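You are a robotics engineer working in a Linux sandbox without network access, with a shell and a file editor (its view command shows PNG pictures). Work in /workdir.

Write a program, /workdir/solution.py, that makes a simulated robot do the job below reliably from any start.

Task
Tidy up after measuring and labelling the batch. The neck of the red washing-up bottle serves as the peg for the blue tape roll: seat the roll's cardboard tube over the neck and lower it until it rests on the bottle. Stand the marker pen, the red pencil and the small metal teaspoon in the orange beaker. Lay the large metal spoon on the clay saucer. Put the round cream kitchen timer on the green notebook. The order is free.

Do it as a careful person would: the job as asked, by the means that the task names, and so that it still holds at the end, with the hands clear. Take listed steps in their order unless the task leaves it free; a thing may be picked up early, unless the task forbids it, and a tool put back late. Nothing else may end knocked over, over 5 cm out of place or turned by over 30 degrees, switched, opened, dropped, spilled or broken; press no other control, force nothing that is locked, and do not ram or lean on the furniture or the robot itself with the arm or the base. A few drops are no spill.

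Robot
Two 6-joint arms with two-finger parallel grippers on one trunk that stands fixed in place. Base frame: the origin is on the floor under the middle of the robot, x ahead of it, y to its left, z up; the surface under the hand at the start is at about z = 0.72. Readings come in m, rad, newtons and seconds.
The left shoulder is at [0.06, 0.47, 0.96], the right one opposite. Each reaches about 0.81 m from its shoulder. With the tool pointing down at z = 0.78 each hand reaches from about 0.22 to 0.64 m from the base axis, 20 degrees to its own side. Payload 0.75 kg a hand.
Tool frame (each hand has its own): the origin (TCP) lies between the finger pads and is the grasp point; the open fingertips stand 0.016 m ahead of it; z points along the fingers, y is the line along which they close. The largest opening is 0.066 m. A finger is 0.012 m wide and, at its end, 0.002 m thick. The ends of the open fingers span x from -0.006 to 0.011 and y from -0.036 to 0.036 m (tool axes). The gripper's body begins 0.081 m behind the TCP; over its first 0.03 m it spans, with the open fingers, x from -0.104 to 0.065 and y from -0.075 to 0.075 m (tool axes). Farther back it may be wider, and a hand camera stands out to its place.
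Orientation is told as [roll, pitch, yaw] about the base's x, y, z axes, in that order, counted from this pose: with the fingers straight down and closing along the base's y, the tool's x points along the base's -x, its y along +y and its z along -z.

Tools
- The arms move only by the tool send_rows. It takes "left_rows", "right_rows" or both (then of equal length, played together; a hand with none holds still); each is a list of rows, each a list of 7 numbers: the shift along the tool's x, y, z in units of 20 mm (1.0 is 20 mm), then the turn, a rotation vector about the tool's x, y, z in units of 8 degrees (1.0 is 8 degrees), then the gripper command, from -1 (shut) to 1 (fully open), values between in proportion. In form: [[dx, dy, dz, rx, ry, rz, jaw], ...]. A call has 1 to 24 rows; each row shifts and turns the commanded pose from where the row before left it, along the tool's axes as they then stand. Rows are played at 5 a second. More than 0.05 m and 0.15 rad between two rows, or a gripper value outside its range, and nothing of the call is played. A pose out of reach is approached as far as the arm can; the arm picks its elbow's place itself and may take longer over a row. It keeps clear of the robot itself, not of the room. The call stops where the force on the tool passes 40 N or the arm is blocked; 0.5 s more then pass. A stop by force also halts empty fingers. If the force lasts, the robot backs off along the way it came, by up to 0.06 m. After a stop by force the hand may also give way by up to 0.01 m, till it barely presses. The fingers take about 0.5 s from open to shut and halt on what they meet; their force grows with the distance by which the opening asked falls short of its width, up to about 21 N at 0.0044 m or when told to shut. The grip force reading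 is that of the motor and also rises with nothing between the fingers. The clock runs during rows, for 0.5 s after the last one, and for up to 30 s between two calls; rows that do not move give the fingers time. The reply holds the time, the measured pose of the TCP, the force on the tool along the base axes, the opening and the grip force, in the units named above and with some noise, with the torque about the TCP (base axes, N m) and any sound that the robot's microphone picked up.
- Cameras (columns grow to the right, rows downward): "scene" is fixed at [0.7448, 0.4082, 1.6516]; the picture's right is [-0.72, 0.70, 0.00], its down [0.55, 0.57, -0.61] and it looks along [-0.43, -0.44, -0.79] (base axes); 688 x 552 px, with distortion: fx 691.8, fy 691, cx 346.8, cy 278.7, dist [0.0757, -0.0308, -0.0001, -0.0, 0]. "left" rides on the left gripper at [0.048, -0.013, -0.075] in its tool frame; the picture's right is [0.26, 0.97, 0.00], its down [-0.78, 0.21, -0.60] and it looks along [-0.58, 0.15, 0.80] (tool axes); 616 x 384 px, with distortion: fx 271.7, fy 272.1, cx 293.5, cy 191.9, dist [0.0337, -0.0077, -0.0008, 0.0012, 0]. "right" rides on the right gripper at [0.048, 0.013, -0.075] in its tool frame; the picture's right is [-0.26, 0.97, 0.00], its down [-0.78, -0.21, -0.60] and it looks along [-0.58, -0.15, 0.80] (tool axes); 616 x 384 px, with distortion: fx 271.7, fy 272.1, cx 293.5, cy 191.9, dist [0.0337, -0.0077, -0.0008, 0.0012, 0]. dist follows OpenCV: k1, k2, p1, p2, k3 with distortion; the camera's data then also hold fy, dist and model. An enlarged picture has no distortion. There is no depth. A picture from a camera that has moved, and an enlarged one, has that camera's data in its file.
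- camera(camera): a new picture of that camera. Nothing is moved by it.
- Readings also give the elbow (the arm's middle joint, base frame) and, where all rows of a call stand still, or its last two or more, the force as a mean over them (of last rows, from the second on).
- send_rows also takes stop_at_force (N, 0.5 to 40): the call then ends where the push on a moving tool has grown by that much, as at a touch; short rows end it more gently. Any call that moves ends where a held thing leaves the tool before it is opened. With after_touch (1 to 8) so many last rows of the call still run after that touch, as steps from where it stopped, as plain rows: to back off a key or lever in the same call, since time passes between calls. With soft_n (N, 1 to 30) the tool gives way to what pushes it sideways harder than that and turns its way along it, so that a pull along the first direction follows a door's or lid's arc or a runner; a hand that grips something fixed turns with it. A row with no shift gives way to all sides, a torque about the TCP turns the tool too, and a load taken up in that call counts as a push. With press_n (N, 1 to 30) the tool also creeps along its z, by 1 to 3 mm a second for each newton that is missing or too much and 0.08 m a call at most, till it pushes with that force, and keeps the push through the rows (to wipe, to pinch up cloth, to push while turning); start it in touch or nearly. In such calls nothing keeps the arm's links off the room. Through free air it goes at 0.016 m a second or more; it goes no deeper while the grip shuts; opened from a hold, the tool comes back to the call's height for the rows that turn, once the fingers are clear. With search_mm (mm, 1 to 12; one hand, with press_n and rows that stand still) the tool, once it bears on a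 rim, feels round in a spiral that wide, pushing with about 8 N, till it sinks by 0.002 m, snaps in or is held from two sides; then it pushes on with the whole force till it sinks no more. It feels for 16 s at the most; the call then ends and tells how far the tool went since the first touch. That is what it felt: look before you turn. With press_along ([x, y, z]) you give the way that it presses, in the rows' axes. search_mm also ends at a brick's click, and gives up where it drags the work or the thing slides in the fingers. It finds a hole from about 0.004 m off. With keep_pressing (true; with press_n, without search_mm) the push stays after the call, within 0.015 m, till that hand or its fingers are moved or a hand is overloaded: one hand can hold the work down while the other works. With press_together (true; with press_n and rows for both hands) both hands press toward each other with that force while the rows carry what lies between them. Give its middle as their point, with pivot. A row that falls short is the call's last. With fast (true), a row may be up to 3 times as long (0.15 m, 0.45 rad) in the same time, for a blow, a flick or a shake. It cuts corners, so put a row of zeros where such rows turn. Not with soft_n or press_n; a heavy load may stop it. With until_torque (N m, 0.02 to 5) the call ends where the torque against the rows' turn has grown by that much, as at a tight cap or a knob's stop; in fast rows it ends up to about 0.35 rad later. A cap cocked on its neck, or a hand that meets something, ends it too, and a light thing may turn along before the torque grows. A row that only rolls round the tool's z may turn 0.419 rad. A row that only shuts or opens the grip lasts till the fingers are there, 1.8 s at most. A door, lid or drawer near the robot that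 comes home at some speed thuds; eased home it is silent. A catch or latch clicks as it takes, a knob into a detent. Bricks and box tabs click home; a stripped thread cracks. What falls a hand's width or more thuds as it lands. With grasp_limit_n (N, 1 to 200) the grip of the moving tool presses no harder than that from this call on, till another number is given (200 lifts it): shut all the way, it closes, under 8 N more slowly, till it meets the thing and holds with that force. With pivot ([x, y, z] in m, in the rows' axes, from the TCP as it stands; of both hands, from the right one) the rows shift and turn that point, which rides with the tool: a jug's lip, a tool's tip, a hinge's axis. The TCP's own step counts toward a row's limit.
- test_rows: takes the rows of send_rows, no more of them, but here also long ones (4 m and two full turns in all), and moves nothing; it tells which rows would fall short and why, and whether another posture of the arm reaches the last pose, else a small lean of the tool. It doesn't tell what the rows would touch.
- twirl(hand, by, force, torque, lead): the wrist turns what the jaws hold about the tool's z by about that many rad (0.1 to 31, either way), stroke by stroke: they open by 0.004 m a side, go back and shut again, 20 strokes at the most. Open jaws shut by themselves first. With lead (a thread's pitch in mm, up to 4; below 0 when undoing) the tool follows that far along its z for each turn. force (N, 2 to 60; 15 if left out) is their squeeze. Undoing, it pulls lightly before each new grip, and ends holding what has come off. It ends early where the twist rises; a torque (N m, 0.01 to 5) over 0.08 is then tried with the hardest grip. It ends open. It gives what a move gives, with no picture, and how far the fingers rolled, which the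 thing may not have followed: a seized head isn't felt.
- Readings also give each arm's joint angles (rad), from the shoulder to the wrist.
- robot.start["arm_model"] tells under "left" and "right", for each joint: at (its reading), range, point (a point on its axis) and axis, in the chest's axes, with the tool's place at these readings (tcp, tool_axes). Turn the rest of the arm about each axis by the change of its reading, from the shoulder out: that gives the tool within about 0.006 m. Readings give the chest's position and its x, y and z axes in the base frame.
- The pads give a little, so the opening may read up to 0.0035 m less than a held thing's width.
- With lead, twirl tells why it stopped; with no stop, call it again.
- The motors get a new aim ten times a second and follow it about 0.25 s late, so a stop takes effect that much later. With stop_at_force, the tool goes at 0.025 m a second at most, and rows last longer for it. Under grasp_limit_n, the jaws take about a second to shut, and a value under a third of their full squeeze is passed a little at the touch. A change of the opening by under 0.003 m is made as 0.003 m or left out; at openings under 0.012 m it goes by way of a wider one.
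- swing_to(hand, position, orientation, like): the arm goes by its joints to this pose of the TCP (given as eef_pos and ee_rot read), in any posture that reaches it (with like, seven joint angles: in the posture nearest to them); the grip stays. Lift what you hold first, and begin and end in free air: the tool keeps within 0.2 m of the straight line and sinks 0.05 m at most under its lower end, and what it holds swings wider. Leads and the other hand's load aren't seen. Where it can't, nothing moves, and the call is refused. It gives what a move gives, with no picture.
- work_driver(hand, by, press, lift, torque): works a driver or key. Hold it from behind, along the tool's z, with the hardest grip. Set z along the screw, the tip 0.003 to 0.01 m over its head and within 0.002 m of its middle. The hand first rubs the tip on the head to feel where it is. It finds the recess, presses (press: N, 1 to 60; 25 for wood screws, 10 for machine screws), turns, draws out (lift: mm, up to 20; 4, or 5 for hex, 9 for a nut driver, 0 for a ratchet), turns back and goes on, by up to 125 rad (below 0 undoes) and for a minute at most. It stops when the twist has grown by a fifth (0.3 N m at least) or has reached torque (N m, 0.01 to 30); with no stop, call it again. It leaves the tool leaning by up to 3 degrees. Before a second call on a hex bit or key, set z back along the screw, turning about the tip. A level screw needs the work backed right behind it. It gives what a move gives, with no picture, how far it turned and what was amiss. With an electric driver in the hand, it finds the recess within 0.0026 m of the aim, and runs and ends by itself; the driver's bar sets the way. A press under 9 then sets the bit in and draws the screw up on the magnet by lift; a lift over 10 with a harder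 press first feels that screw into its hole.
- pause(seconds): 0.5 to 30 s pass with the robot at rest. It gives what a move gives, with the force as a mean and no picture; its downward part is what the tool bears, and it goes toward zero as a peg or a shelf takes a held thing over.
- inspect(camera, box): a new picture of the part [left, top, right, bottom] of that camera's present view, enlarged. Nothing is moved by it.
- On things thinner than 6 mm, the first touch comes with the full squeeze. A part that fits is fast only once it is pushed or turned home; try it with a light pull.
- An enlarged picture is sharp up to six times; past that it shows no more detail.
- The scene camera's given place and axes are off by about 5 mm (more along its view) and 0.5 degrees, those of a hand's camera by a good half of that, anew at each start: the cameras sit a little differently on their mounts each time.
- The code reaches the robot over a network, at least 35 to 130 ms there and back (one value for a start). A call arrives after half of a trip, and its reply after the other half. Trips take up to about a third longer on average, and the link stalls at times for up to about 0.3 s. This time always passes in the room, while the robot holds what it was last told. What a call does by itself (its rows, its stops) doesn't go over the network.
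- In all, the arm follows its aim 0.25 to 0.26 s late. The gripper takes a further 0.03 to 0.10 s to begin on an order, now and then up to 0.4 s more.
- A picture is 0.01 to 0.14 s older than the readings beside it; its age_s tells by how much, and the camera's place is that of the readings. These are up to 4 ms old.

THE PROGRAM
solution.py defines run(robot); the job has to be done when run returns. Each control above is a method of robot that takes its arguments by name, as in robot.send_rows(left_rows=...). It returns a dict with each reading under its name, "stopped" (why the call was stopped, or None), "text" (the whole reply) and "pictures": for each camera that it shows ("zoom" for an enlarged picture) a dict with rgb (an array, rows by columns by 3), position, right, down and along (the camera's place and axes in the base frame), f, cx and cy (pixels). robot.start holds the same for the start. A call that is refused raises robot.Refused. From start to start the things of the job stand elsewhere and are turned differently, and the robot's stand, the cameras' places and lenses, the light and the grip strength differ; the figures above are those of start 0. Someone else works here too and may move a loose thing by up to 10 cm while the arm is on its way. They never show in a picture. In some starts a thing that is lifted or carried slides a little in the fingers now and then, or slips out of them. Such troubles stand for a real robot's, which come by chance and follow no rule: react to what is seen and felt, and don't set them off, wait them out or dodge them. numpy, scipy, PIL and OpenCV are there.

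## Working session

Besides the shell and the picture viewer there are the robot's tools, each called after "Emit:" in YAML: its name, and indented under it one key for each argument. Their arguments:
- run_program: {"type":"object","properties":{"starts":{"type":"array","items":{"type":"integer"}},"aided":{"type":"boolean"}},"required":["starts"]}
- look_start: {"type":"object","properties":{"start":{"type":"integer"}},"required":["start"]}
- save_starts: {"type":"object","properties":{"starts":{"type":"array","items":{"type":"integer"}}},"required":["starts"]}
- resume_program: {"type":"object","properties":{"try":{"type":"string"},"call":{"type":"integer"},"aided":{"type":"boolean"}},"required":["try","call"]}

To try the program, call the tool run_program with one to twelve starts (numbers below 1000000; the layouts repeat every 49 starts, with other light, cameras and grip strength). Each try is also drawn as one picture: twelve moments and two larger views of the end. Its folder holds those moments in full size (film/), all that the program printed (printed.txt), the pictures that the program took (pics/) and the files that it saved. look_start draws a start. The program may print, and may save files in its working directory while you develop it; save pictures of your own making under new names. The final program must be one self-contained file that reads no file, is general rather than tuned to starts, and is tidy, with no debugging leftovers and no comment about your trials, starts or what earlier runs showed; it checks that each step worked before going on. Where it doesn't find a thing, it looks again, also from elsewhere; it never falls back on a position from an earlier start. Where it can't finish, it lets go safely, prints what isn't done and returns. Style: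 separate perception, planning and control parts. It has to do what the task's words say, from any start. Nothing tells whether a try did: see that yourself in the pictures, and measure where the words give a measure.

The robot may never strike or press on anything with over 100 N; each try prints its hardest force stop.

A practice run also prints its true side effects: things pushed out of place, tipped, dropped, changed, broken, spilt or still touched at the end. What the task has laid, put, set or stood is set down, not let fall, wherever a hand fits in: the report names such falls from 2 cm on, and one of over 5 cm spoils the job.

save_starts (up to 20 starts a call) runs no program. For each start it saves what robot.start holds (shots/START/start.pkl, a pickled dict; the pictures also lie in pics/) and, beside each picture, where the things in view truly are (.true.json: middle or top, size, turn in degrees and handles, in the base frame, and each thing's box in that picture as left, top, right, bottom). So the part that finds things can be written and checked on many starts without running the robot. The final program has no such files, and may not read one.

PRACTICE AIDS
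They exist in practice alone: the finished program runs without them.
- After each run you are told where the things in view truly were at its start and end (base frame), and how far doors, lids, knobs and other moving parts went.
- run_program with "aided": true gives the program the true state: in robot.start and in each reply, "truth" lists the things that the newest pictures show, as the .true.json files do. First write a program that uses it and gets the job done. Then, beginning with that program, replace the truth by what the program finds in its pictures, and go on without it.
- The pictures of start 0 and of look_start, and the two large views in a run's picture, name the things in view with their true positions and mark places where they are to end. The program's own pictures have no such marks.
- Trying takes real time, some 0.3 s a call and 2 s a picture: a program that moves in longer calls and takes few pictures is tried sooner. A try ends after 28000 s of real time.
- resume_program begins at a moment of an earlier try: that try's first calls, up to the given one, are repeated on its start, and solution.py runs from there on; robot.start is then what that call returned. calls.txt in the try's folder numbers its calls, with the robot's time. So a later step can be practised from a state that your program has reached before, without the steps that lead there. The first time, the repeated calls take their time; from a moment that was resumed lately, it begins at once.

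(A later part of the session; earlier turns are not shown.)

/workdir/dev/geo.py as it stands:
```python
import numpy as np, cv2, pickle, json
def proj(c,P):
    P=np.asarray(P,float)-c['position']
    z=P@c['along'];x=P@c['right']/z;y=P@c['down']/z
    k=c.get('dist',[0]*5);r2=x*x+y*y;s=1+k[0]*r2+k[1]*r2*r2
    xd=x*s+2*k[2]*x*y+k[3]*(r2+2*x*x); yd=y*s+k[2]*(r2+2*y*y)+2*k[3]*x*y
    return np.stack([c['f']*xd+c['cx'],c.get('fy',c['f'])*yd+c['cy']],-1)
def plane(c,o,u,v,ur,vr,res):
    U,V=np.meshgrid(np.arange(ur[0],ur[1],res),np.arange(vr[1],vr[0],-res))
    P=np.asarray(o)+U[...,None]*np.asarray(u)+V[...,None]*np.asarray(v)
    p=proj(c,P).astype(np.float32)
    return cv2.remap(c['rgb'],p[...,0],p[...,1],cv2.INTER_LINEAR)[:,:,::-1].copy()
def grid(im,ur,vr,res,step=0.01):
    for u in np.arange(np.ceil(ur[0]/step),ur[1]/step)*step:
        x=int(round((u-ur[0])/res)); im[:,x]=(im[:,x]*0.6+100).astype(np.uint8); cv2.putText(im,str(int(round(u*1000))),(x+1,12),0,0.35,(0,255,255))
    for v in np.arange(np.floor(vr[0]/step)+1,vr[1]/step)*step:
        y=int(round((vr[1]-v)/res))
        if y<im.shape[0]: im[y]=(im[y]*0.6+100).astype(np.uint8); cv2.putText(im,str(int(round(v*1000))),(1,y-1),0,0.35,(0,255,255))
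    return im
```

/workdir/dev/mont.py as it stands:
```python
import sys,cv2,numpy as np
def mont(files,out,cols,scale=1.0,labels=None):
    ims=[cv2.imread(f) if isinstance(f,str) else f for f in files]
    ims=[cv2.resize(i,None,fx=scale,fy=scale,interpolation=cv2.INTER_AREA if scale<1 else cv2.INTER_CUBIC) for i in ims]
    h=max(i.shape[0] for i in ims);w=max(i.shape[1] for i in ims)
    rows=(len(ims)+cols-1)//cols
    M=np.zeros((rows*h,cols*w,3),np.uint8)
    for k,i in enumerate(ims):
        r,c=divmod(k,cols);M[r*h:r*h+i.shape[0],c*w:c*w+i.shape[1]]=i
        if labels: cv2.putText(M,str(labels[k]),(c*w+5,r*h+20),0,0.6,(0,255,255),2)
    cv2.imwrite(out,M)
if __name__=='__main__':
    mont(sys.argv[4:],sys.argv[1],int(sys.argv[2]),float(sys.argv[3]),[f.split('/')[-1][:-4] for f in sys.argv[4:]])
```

View /workdir/dev/h.png

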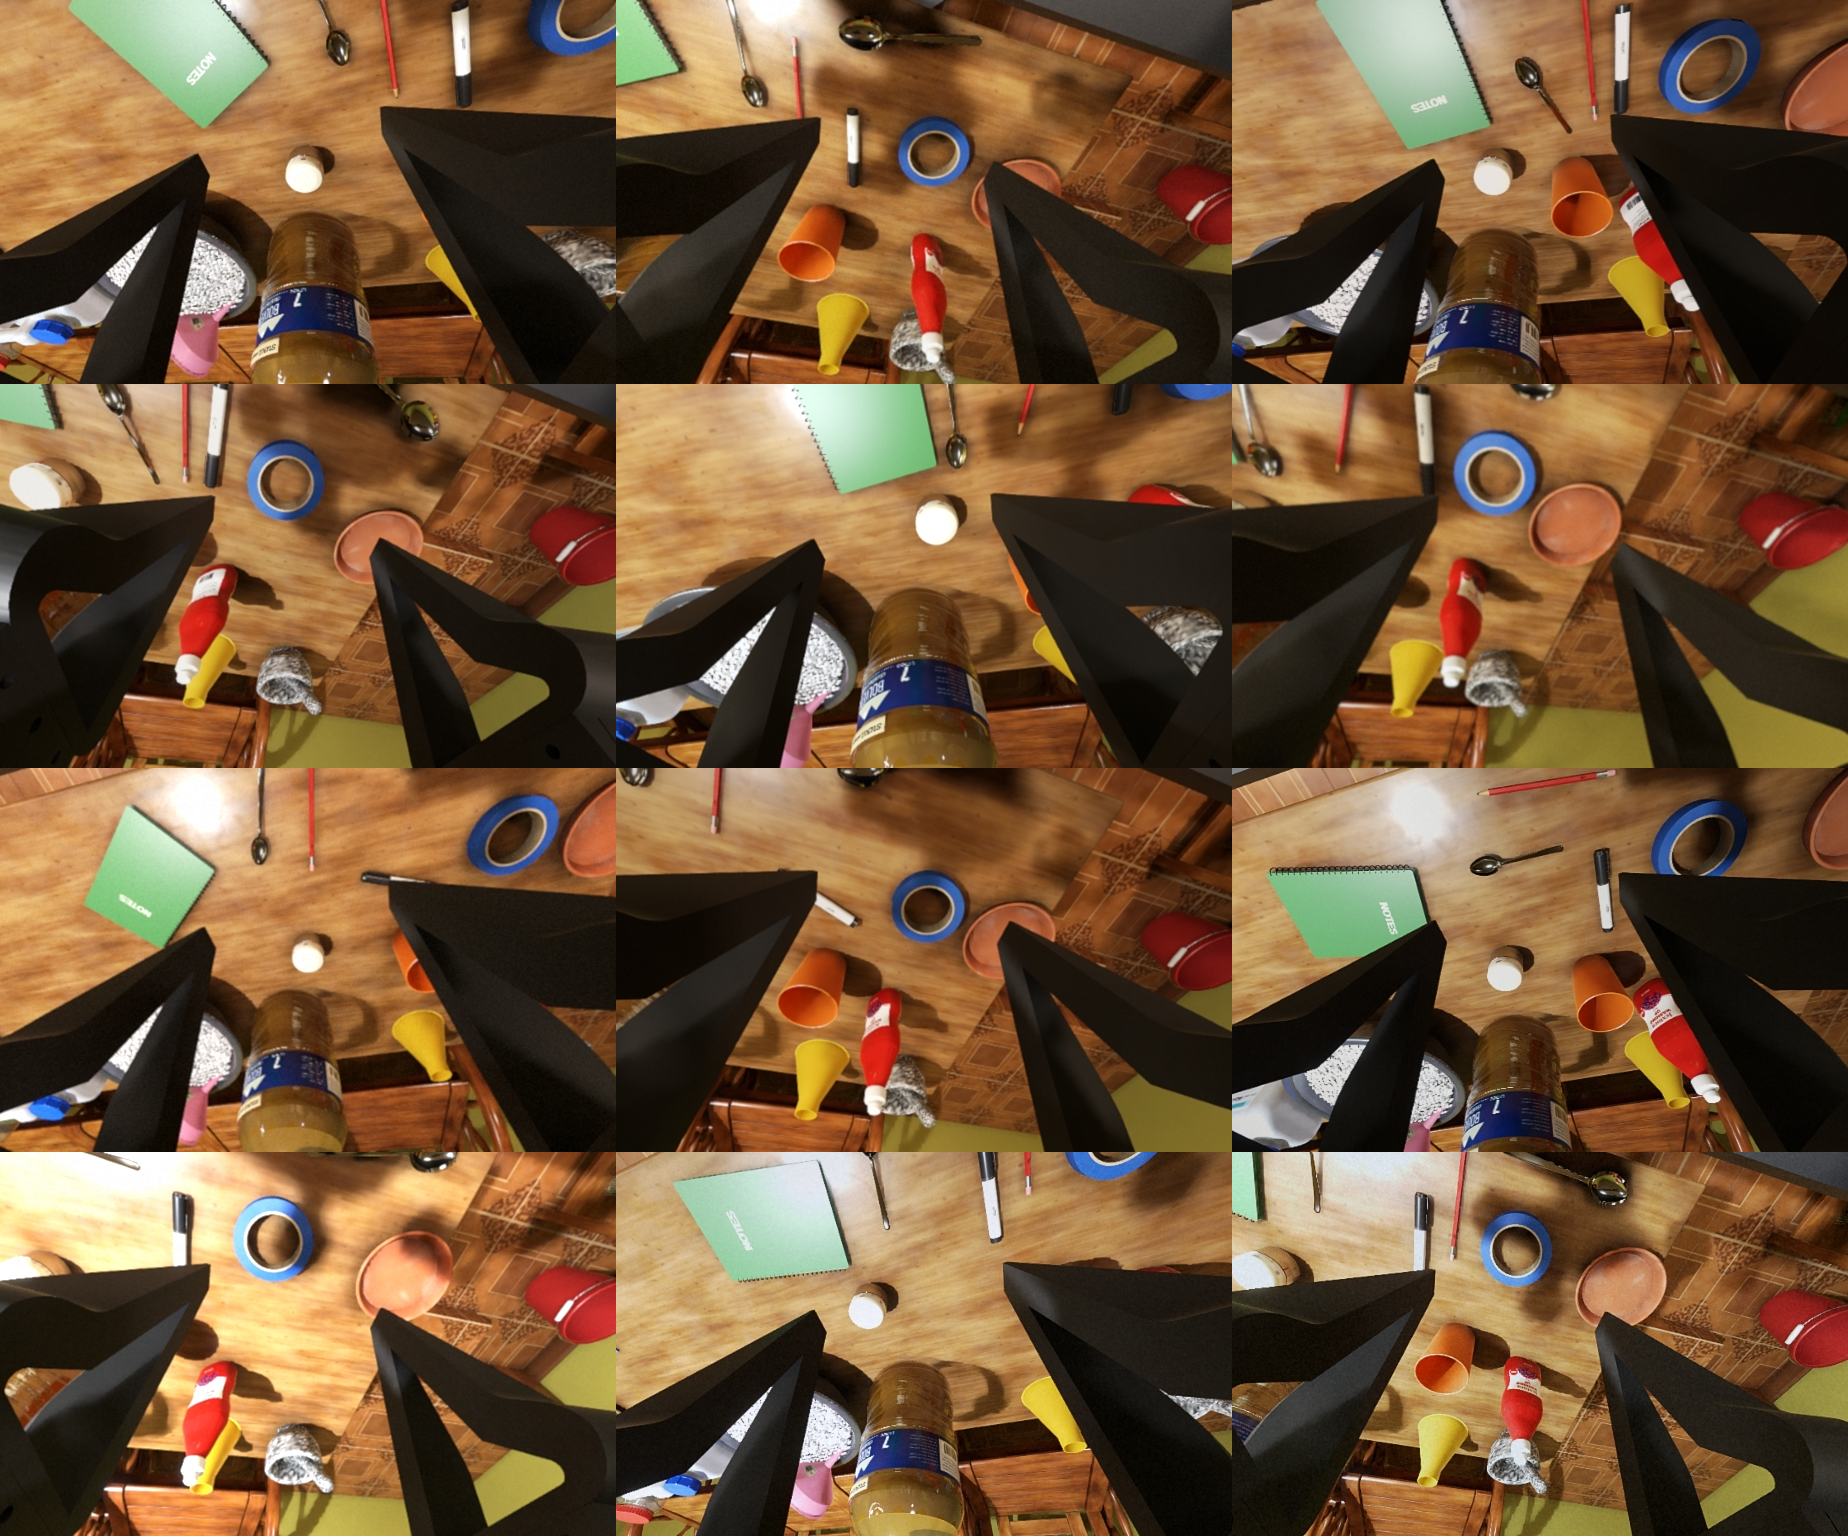

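```bash
cd /workdir; cat > dev/kin.py <<'E'
import numpy as np
from scipy.spatial.transform import Rotation as Ro
DOWN=np.diag([-1.,1.,-1.])
def Rx(a): c,s=np.cos(a),np.sin(a); return np.array([[1,0,0],[0,c,-s],[0,s,c]])
def Ry(a): c,s=np.cos(a),np.sin(a); return np.array([[c,0,s],[0,1,0],[-s,0,c]])
def Rz(a): c,s=np.cos(a),np.sin(a); return np.array([[c,-s,0],[s,c,0],[0,0,1]])
def rv(R): return Ro.from_matrix(R).as_rotvec()
def vr(v): return Ro.from_rotvec(v).as_matrix()
SH={'left':np.array([0.06,0.47,0.96]),'right':np.array([0.06,-0.47,0.96])}
SG={'left':np.array([-1,1,1,-1,1,-1]),'right':np.ones(6)}
UP=np.array([0.0595,0,0.3]);FORE=0.3;TOOL=0.1997
def canon(side,q7): return np.delete(np.array(q7,float),2)*SG[side]
def fk(side,q):
    R=Rz(q[0])@Ry(q[1]); p=SH[side]+R@UP
    R=R@Ry(q[2]); p=p+R[:,2]*FORE
    R=R@Rz(q[3])@Ry(q[4])@Rz(q[5])
    return p+R[:,2]*TOOL,R
def pose(r,side):
    return np.array(r[side+'_eef_pos']),Ro.from_euler('xyz',r[side+'_ee_rot']).as_matrix()@DOWN
E
cat > solution.py <<'E'
import sys; sys.path.insert(0,'/workdir/dev')
import numpy as np, pickle, time
from kin import *
from geo import proj
class Arm:
    def __init__(s,robot,side,log):
        s.robot=robot;s.side=side;s.p,s.R=pose(robot.start,side);s.jaw=1;s.log=log;s.r=robot.start
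    def goto(s,p,R,jaw=None,step=0.04,rot=0.14,**kw):
        if jaw is not None: s.jaw=jaw
        p=np.array(p,float);w=rv(s.R.T@R)
        n=int(max(1,np.ceil(np.linalg.norm(p-s.p)/step),np.ceil(np.linalg.norm(w)/rot)))
        rows=[];d=(p-s.p)/n
        for i in range(n):
            rows.append([*(s.R.T@d/0.02),*(w/n/np.radians(8)),s.jaw]);s.p=s.p+d;s.R=s.R@vr(w/n)
        for i in range(0,n,24):
            s.r=s.robot.send_rows(**{s.side+'_rows':[list(map(float,x)) for x in rows[i:i+24]]},**kw)
        pm,Rm=pose(s.r,s.side)
        print(s.side,round(s.r['t'],1),s.p.round(3),'err mm',((pm-s.p)*1000).round(1),'deg',np.degrees(rv(Rm@s.R.T)).round(1),s.r[s.side+'_contact_force'],s.r[s.side+'_joint angles'],s.r['stopped'])
        return s.r
    def look(s):
        r=s.robot.camera(camera=s.side)
        s.log.append(dict(side=s.side,cmd=(s.p.copy(),s.R.copy()),r=s.r,pic=r['pictures'][s.side]))
def zoom(robot,c,P,size):
    (cx,cy),=proj(c,np.array([P]))
    h=max(size*c['f']/np.linalg.norm(c['position']-P)*0.5,57)
    box = [int(max(0,cx-h)), int(max(0,cy-h*0.8)), int(min(688,cx+h)), int(min(552,cy+h*0.8))]
    return robot.inspect(camera='scene', box=box)['pictures']['zoom']
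def run(robot):
    log=[];c=robot.start['pictures']['scene'];rng=np.random.default_rng(0)
    L,Rr=Arm(robot,'left',log),Arm(robot,'right',log)
    for i in range(8): L.goto(L.p+[0,0,-0.001],L.R)
    for i in range(8): L.goto(L.p+[0,0.001,0],L.R)
    L.goto([0.2,0.4,1.1],DOWN); Rr.goto([0.2,-0.55,1.1],DOWN)
    tiles=[]
    for x0 in range(0,688-100,172):
        for y0 in range(0,552-100,138):
            tiles.append(robot.inspect(camera='scene',box=[max(0,x0-15),max(0,y0-12),min(688,x0+187),min(552,y0+150)])['pictures']['zoom'])
    sc=robot.camera(camera='scene')['pictures']['scene']
    grip=[]
    for A,sg,home in ((L,1,[0.2,0.4,1.1]),(Rr,-1,[0.2,-0.55,1.1])):
        for k in range(22):
            p=np.array([rng.uniform(0.25,0.42),sg*rng.uniform(0.0,0.3) ,rng.uniform(0.80,0.95)])
            az=np.arctan2(p[1]-sg*0.47,p[0]-0.06)
            yaw=rng.uniform(-1.5,1.5);lean=rng.uniform(-0.1,0.6)
            R=Rz(az*0.5+yaw)@Ry(-lean)@DOWN
            if p[2]<0.86 and p[0]>0.35: p[0]=0.35
            A.goto(p,R);A.look()
        A.goto([0.3,sg*0.1,0.92],DOWN)
        for yaw,jaw in ((0,1),(0.8,1),(1.57,-1),(-0.8,0),(-1.57,1)):
            A.goto([0.3,sg*0.1,0.92],Rz(yaw)@DOWN,jaw);A.goto(A.p,A.R);A.look()
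            grip.append(dict(side=A.side,r=A.r,pic=zoom(robot,c,A.p+[0,0,0.07],0.33)))
        A.goto(home,DOWN,1)
    pickle.dump(dict(start=robot.start,log=log,tiles=tiles,scene=sc,grip=grip),open('log.pkl','wb'))
E
```

```text
(no output)
```

Emit:
run_program:
  starts: [5]
  aided: true

```text
start 5: the program ran to its end; ended at 181 s after 167 calls; force stops 0; side effects: none; picture: runs/004_start5/film.png
truly, at the start (base frame, m): kitchen timer middle [0.511, -0.165, 0.737], turned 36.0 degrees; notebook middle [0.358, -0.365, 0.726], turned -13.0 degrees; spoon middle [0.256, 0.264, 0.729], turned 101.0 degrees; plant saucer middle [0.401, 0.363, 0.734], turned 95.0 degrees; marker pen middle [0.426, 0.024, 0.729], turned -179.0 degrees; orange beaker middle [0.578, -0.016, 0.778], turned -177.0 degrees; pencil middle [0.261, -0.035, 0.724], turned -98.0 degrees; teaspoon middle [0.339, -0.096, 0.727], turned -94.0 degrees; masking tape middle [0.389, 0.153, 0.732], turned -159.0 degrees; washing-up liquid middle [0.666, 0.095, 0.832], turned -50.0 degrees; dial middle [0.511, -0.165, 0.768], turned to 0.0 degrees (shut 0.0, open 355.0)
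truly, at the end (base frame, m): kitchen timer middle [0.511, -0.165, 0.737], turned 36.0 degrees; notebook middle [0.358, -0.365, 0.726], turned -13.0 degrees; spoon middle [0.256, 0.264, 0.729], turned 101.0 degrees; plant saucer middle [0.401, 0.363, 0.734], turned 95.0 degrees; marker pen middle [0.426, 0.024, 0.729], turned -179.0 degrees; orange beaker middle [0.578, -0.016, 0.778], turned -177.0 degrees; pencil middle [0.261, -0.035, 0.724], turned -98.0 degrees; teaspoon middle [0.339, -0.096, 0.727], turned -94.0 degrees; masking tape middle [0.47, 0.138, 0.732], turned -159.0 degrees; washing-up liquid middle [0.666, 0.095, 0.832], turned -50.0 degrees
truly, parts that move: dial turns from 0 (shut) to 355 (open) degrees: 0 at the start, 0 to 0 on the way, 0 at the end
916] err mm [-1.5 -1.1  3.6] deg [ 0.2 -0.6  0. ] [-12.6, -16.4, -2.3] [0.929, 0.599, 0.0, 1.19, 0.279, 1.189, -1.103] None
right 152.8 [ 0.304 -0.056  0.901] err mm [-0.  -1.2  4.1] deg [ 0.4 -0.3  0.3] [-5.8, -15.9, -2.0] [1.162, 0.478, 0.0, 1.443, -0.326, 1.22, 1.665] None
right 155.1 [ 0.35  -0.289  0.811] err mm [-0.5  2.1 -2.3] deg [0.  0.4 0. ] [8.4, 8.5, -6.1] [0.649, 0.166, 0.0, 2.421, -0.723, 0.222, 1.052] None
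right 157.4 [ 0.28  -0.116  0.809] err mm [ 1.1 -2.2  5.2] deg [ 0.9 -0.5 -0.4] [-7.7, -12.2, 1.4] [1.012, 0.457, 0.0, 1.792, -0.01, 0.913, -0.161] None
right 159.2 [ 0.317 -0.262  0.871] err mm [ 0.1  2.7 -3.3] deg [0.2 0.4 0.2] [10.6, 5.9, -5.5] [0.45, 0.044, 0.0, 2.297, 0.634, 0.714, -1.599] None
right 162.3 [ 0.3  -0.1   0.92] err mm [-0.7 -2.8  4.2] deg [ 0.6 -0.7  0.4] [-7.7, -12.9, -2.8] [0.995, 0.328, 0.0, 1.587, -0.003, 1.213, 0.99] None
right 163.1 [ 0.3  -0.1   0.92] err mm [-0.9 -2.   4.5] deg [ 0.5 -0.4  0.2] [-8.0, -14.2, -2.5] [0.995, 0.332, 0.0, 1.581, 0.0, 1.218, 0.991] None
right 163.9 [ 0.3  -0.1   0.92] err mm [-0.8 -1.9  4.6] deg [ 0.5 -0.4  0.2] [-7.7, -12.4, -2.7] [0.995, 0.332, 0.0, 1.58, 0.0, 1.218, 0.991] None
right 166.0 [ 0.3  -0.1   0.92] err mm [-1.2 -1.5  4.4] deg [ 0.4 -0.3 -0.5] [-8.0, -14.4, -3.3] [0.997, 0.335, 0.0, 1.574, 0.0, 1.225, 0.204] None
right 166.8 [ 0.3  -0.1   0.92] err mm [-1.2 -1.3  4.5] deg [ 0.4 -0.3 -0.3] [-5.9, -10.0, -0.4] [0.997, 0.335, 0.0, 1.574, 0.0, 1.225, 0.202] None
right 168.8 [ 0.3  -0.1   0.92] err mm [-1.6 -0.5  4.3] deg [ 0.4 -0.2 -0.4] [-4.4, -5.6, 0.5] [0.998, 0.337, 0.0, 1.571, 0.0, 1.227, -0.567] None
right 169.6 [ 0.3  -0.1   0.92] err mm [-1.6 -0.5  4.3] deg [ 0.4 -0.2 -0.2] [-0.7, -0.5, 1.9] [0.998, 0.337, 0.0, 1.573, 0.0, 1.227, -0.569] None
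right 173.9 [ 0.3  -0.1   0.92] err mm [-1.5 -0.6  3.9] deg [ 0.4 -0.2  0.3] [-1.8, -1.0, 2.4] [0.997, 0.339, 0.0, 1.573, 0.002, 1.225, 1.789] None
right 174.7 [ 0.3  -0.1   0.92] err mm [-1.5 -0.6  3.8] deg [ 0.4 -0.2  0.2] [-0.9, -1.4, 2.3] [0.997, 0.339, 0.0, 1.573, 0.002, 1.225, 1.792] None
right 176.8 [ 0.3  -0.1   0.92] err mm [-0.7 -0.2  3.6] deg [ 0.4 -0.4  0.3] [1.6, 2.2, 3.8] [0.998, 0.339, 0.0, 1.573, -0.002, 1.22, 2.562] None
right 177.6 [ 0.3  -0.1   0.92] err mm [-0.8 -0.2  3.5] deg [ 0.4 -0.4  0.2] [1.8, 2.8, 2.5] [0.998, 0.339, 0.0, 1.573, -0.002, 1.22, 2.564] None
right 181.0 [ 0.2  -0.55  1.1 ] err mm [-2.8 -0.7 -6.1] deg [ 1.3 -0.6  0.1] [-5.3, 3.3, -9.3] [-0.562, -0.651, 0.0, 2.025, 0.024, 1.773, -0.559] None
```

```bash
cd /workdir; cut -c1-200 runs/004_start5/printed.txt | head -60; cd dev; python3 -c "
from mont import *
import pickle
d=pickle.load(open('../runs/004_start5/log.pkl','rb'))
mont([g['pic']['rgb'][:,:,::-1].copy() for g in d['grip'][:6]],'g.png',3,1)
mont([g['pic']['rgb'][:,:,::-1].copy() for g in d['log'][:27:2]],'h.png',4,0.8)
"
```

```text
left 0.8 [0.325 0.142 1.062] err mm [0. 0. 1.] deg [ 0.   0.1 -0. ] [-1.4, 0.4, 1.1] [0.892, 0.227, 0.0, 1.264, 0.0, 1.665, 0.89] None
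left 1.6 [0.325 0.142 1.061] err mm [ 0.2 -0.2  1.9] deg [-0.1 -0.   0. ] [2.2, -2.8, 4.2] [0.892, 0.227, 0.0, 1.264, 0.0, 1.663, 0.89] None
left 2.4 [0.325 0.142 1.06 ] err mm [ 0.5 -0.5  2.8] deg [-0.2 -0.1  0. ] [3.2, -5.3, 6.6] [0.892, 0.227, 0.0, 1.264, 0.0, 1.66, 0.89] None
left 3.2 [0.325 0.142 1.059] err mm [ 0.2 -0.3  2.3] deg [-0.1 -0.   0. ] [4.5, -6.3, 6.4] [0.892, 0.227, 0.0, 1.269, 0.0, 1.658, 0.89] None
left 4.0 [0.325 0.142 1.058] err mm [ 0.2 -0.7  2.7] deg [-0.2  0.   0. ] [4.5, -5.2, 7.4] [0.892, 0.227, 0.0, 1.271, 0.002, 1.655, 0.89] None
left 5.0 [0.325 0.142 1.057] err mm [ 0.5 -0.3  2. ] deg [-0.1 -0.   0. ] [3.3, -4.3, 5.6] [0.892, 0.227, 0.0, 1.276, 0.002, 1.651, 0.89] None
left 5.8 [0.325 0.142 1.056] err mm [ 0.3 -0.5  1.4] deg [-0.1  0.1  0. ] [5.0, -7.0, 6.8] [0.892, 0.227, 0.0, 1.281, 0.002, 1.646, 0.89] None
left 6.7 [0.325 0.142 1.055] err mm [ 0.3 -0.3  0.8] deg [ 0.1  0.1 -0. ] [5.9, -6.9, 6.6] [0.892, 0.227, 0.0, 1.286, 0.002, 1.642, 0.89] None
left 7.5 [0.325 0.142 1.055] err mm [ 0.3 -1.3  0.6] deg [ 0.1  0.1 -0. ] [2.1, -4.4, 3.1] [0.892, 0.227, 0.0, 1.288, 0.002, 1.641, 0.89] None
left 8.3 [0.325 0.144 1.055] err mm [ 0.3 -1.7 -0. ] deg [ 0.1  0.2 -0. ] [6.4, -9.4, 6.7] [0.89, 0.227, 0.0, 1.29, 0.002, 1.641, 0.888] None
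left 9.1 [0.325 0.144 1.055] err mm [ 0.4 -1.3 -2.5] deg [ 0.3  0.4 -0. ] [8.6, -10.2, 7.4] [0.888, 0.227, 0.0, 1.299, 0.002, 1.637, 0.887] None
left 9.9 [0.325 0.146 1.055] err mm [ 0.7 -1.8 -2.9] deg [ 0.3  0.4 -0. ] [8.5, -11.0, 6.2] [0.887, 0.227, 0.0, 1.299, 0.002, 1.637, 0.885] None
left 10.7 [0.325 0.146 1.055] err mm [ 0.4 -1.9 -4.2] deg [ 0.6  0.6 -0. ] [10.2, -13.0, 5.4] [0.887, 0.227, 0.0, 1.304, 0.002, 1.637, 0.885] None
left 11.5 [0.325 0.148 1.055] err mm [ 0.8 -2.  -4.8] deg [ 0.6  0.6 -0. ] [9.9, -13.9, 5.2] [0.885, 0.227, 0.0, 1.307, 0.002, 1.637, 0.883] None
left 12.3 [0.325 0.148 1.055] err mm [ 0.7 -2.4 -6.6] deg [ 0.7  0.8 -0. ] [8.9, -11.9, 3.9] [0.883, 0.227, 0.0, 1.312, 0.002, 1.634, 0.881] None
left 13.1 [0.325 0.15  1.055] err mm [ 0.7 -2.9 -7.1] deg [ 0.9  0.8 -0. ] [10.5, -15.5, 7.0] [0.881, 0.225, 0.0, 1.314, 0.002, 1.634, 0.881] None
left 15.3 [0.2 0.4 1.1] err mm [ 2.1 -1.1  1.2] deg [-0.4 -0.1 -0. ] [6.2, -3.9, 6.1] [0.457, -0.651, 0.0, 2.0, 0.005, 1.789, 0.457] None
right 18.5 [ 0.2  -0.55  1.1 ] err mm [-1.4  0.4 -5.7] deg [1.3 0.1 0.2] [-5.3, 4.5, -8.7] [-0.545, -0.642, 0.0, 2.018, 0.019, 1.78, -0.545] None
left 23.7 [0.35  0.081 0.806] err mm [-0.4  2.1  4.8] deg [-0.1 -0.2  0.4] [-9.4, 9.6, 2.2] [0.757, 0.559, 0.0, 1.714, 0.634, 0.766, -1.588] None
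left 27.2 [0.405 0.182 0.909] err mm [ -2.8   2.6 -11.3] deg [ 1.   1.1 -0.3] [1.0, 1.1, -8.7] [0.829, 0.188, 0.0, 1.998, -0.567, 0.586, 1.023] None
left 30.3 [0.389 0.001 0.929] err mm [0.4 2.7 2.9] deg [-0.  -0.2  0.7] [-13.9, 15.1, -2.9] [0.836, 0.651, 0.0, 1.08, 0.372, 1.211, -1.131] None
left 32.6 [0.28  0.259 0.881] err mm [-1.2 -3.1 -1.3] deg [-0.   0.5 -0.3] [7.9, -8.2, -1.8] [0.74, -0.08, 0.0, 2.328, 0.084, 0.71, -0.307] None
left 34.8 [0.255 0.037 0.901] err mm [-0.9  3.6  2.2] deg [-0.4 -0.3 -0.2] [-3.8, 14.4, -0.5] [1.272, 0.379, 0.0, 1.623, -0.356, 1.019, 1.307] None
left 36.9 [0.315 0.299 0.947] err mm [-0.2 -2.6 -4. ] deg [ 0.   0.4 -0.3] [8.8, -9.9, 0.0] [0.791, -0.194, 0.0, 2.231, -0.37, 0.958, 1.239] None
left 38.8 [0.35  0.117 0.82 ] err mm [-0.4  0.8  4. ] deg [-0.3 -0.3 -0.2] [-7.5, 11.4, 1.6] [0.993, 0.492, 0.0, 1.721, -0.337, 0.859, 1.44] None
left 40.5 [0.303 0.146 0.933] err mm [ -1.9   1.1 -11. ] deg [ 1.1  0.6 -0.5] [-0.2, 0.2, -8.9] [1.002, 0.265, 0.0, 1.695, -0.154, 1.244, 1.881] None
left 43.9 [0.347 0.097 0.889] err mm [-3.7  1.6  3.2] deg [0.  0.  0.2] [-8.4, 10.5, 0.3] [0.918, 0.365, 0.0, 1.655, 0.005, 0.948, -0.026] None
left 45.8 [0.401 0.068 0.893] err mm [-3.3  1.2  3.4] deg [-0.  -0.4 -0.1] [-12.2, 9.9, 0.4] [0.726, 0.48, 0.0, 1.518, 0.497, 0.906, -1.222] None
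left 47.2 [0.384 0.072 0.931] err mm [-1.7  1.3  3.1] deg [-0.3 -0.  -0.2] [-11.6, 14.1, -3.6] [0.845, 0.513, 0.0, 1.257, 0.115, 1.286, -0.955] None
left 48.7 [0.276 0.135 0.919] err mm [ 0.8 -0.2 -6.2] deg [ 0.4  0.4 -0.1] [8.8, -13.1, -0.7] [1.005, 0.274, 0.0, 1.709, -0.017, 1.23, -0.298] None
left 51.0 [0.319 0.06  0.814] err mm [-0.7  2.2  3.5] deg [ 0.1 -0.  -0.1] [-6.7, 13.3, 2.5] [1.038, 0.585, 0.0, 1.557, -0.094, 0.927, 0.826] None
left 53.0 [0.364 0.06  0.941] err mm [-2.4 -0.2  3.1] deg [-0.2 -0.2  0.1] [-7.1, 9.8, -0.9] [0.935, 0.586, 0.0, 1.094, 0.002, 1.484, 0.065] None
left 57.0 [0.357 0.278 0.866] err mm [-2.  -1.5 -4.8] deg [-0.   0.7 -0.2] [9.9, -9.8, -3.5] [0.714, 0.225, 0.0, 2.005, -0.283, 0.993, 1.951] None
left 58.5 [0.322 0.186 0.949] err mm [-0.8  3.4 -8.1] deg [0.5 0.4 0.2] [-0.3, 2.4, -6.9] [0.93, 0.194, 0.0, 1.742, -0.22, 1.29, 1.936] None
left 60.0 [0.379 0.149 0.879] err mm [-3.2  1.4  4.8] deg [-0.2 -0.2  0. ] [-9.5, 9.7, 0.1] [0.874, 0.393, 0.0, 1.642, -0.211, 1.07, 1.435] None
left 63.7 [0.375 0.213 0.94 ] err mm [-4.2  0.6 -9. ] deg [0.2 1.2 0.2] [-1.1, -0.1, -6.8] [0.522, 0.101, 0.0, 1.948, 0.436, 0.92, -1.204] None
left 67.8 [0.35  0.29  0.802] err mm [-1.3 -1.9  2.9] deg [-0.8 -0.1 -0.8] [-7.2, 8.7, 3.5] [0.885, 0.375, 0.0, 2.152, -0.782, 0.874, 2.32] None
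left 70.1 [0.413 0.045 0.946] err mm [-0.4  1.7  1.8] deg [-0.3 -0.2  0.2] [-12.8, 22.3, -5.7] [1.04, 0.827, 0.0, 0.723, -0.468, 1.677, 1.745] None
left 71.5 [0.332 0.07  0.92 ] err mm [ -0.7  -0.4 -11. ] deg [ 1.5  0.4 -0.1] [10.5, -17.6, 0.2] [1.014, 0.529, 0.0, 1.314, -0.094, 1.342, 1.817] None
left 76.0 [0.342 0.133 0.94 ] err mm [-3.   1.3 -1.3] deg [-0.2  0.3 -0.1] [-8.8, 7.0, -3.9] [0.71, 0.208, 0.0, 1.775, 0.443, 1.014, -1.316] None
left 79.5 [0.3  0.1  0.92] err mm [-0.4  2.8  3.2] deg [-0.7 -0.3 -0.5] [-8.3, 13.1, -2.9] [0.991, 0.332, 0.0, 1.585, 0.003, 1.215, 0.981] None
left 80.3 [0.3  0.1  0.92] err mm [-0.3  2.3  3.4] deg [-0.4 -0.3  0.1] [-7.5, 12.9, -2.0] [0.993, 0.333, 0.0, 1.58, 0.002, 1.22, 0.993] None
left 81.1 [0.3  0.1  0.92] err mm [-0.4  2.2  3.6] deg [-0.4 -0.3 -0. ] [-6.5, 13.3, -2.3] [0.993, 0.335, 0.0, 1.58, 0.002, 1.22, 0.993] None
left 83.1 [0.3  0.1  0.92] err mm [-0.5  0.6  3.5] deg [-0.5 -0.2 -0.4] [0.5, 1.1, 2.2] [0.995, 0.337, 0.0, 1.574, 0.002, 1.22, 1.785] None
left 83.9 [0.3  0.1  0.92] err mm [-0.5  0.6  3.4] deg [-0.5 -0.2 -0.4] [0.0, 1.4, 3.2] [0.995, 0.337, 0.0, 1.574, 0.002, 1.22, 1.785] None
left 85.9 [0.3  0.1  0.92] err mm [-0.3  0.1  3.3] deg [-0.6 -0.3 -0.3] [1.7, -2.5, 2.8] [0.995, 0.337, 0.0, 1.574, 0.002, 1.216, 2.557] None
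left 86.7 [0.3  0.1  0.92] err mm [-0.4  0.2  3.2] deg [-0.6 -0.3 -0.3] [-0.3, -0.9, 3.7] [0.995, 0.337, 0.0, 1.574, 0.002, 1.216, 2.559] None
left 90.9 [0.3  0.1  0.92] err mm [-1.   0.9  3.2] deg [-0.5 -0.1  0.5] [-5.1, 7.9, -0.1] [0.995, 0.339, 0.0, 1.573, 0.003, 1.223, 0.201] None
left 91.7 [0.3  0.1  0.92] err mm [-1.   0.8  3.2] deg [-0.5 -0.1  0.2] [-5.3, 7.5, -0.1] [0.995, 0.339, 0.0, 1.573, 0.003, 1.223, 0.197] None
left 93.7 [0.3  0.1  0.92] err mm [-1.1  0.9  3.2] deg [-0.4 -0.   0.2] [-2.0, 3.6, 1.9] [0.995, 0.339, 0.0, 1.573, 0.003, 1.225, -0.574] None
left 94.6 [0.3  0.1  0.92] err mm [-1.1  0.8  3.2] deg [-0.4 -0.   0.1] [-2.0, 3.6, 1.6] [0.995, 0.339, 0.0, 1.573, 0.003, 1.225, -0.576] None
left 97.8 [0.2 0.4 1.1] err mm [-0.5  1.1 -4.5] deg [-0.6  0.4 -0.5] [1.0, -0.9, -7.9] [0.443, -0.661, 0.0, 2.025, 0.012, 1.782, 0.436] None
right 101.5 [ 0.354 -0.009  0.908] err mm [-0.2  0.6  5.1] deg [0.4 0.1 0.3] [-11.9, -26.7, -4.7] [1.134, 0.991, 0.0, 0.511, -0.382, 1.834, 2.016] None
right 105.6 [ 0.337 -0.279  0.81 ] err mm [-0.8  3.1 -3.4] deg [0.1 0.6 0.2] [10.0, 6.9, -4.4] [0.63, 0.304, 0.0, 2.103, -0.04, 0.784, -0.672] None
right 107.5 [ 0.309 -0.129  0.945] err mm [-1.  -2.8 -4.2] deg [-0.1  0.6  0.2] [-4.6, -6.5, -5.5] [0.946, 0.215, 0.0, 1.696, -0.016, 1.161, 0.29] None
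right 110.6 [ 0.291 -0.266  0.834] err mm [1.  2.5 0.5] deg [0.6 0.  0.4] [5.4, 5.7, 1.6] [0.785, 0.136, 0.0, 2.238, -0.134, 0.764, 1.641] None
right 113.3 [ 0.35  -0.166  0.921] err mm [-1.  -2.1  2.9] deg [ 0.7 -0.4 -0. ] [-9.8, -11.3, -3.3] [0.817, 0.206, 0.0, 1.772, -0.023, 1.052, 0.241] None
right 115.9 [ 0.32  -0.245  0.894] err mm [ 0.2  1.6 -3.9] deg [0.1 0.6 0.1] [9.6, 9.0, -3.3] [0.63, 0.075, 0.0, 2.087, 0.187, 0.923, -1.213] None
right 120.3 [ 0.344 -0.178  0.927] err mm [-1.  -0.9  3.4] deg [0.7 0.  0.3] [-8.9, -11.8, -3.2] [0.885, 0.22, 0.0, 1.735, -0.19, 1.18, 1.618] None
right 122.5 [ 0.405 -0.013  0.923] err mm [-2.  -3.4  4.9] deg [ 0.3  0.1 -0.7] [-8.9, -17.0, -0.8] [1.044, 0.571, 0.0, 1.253, -0.412, 1.023, 1.012] None
```

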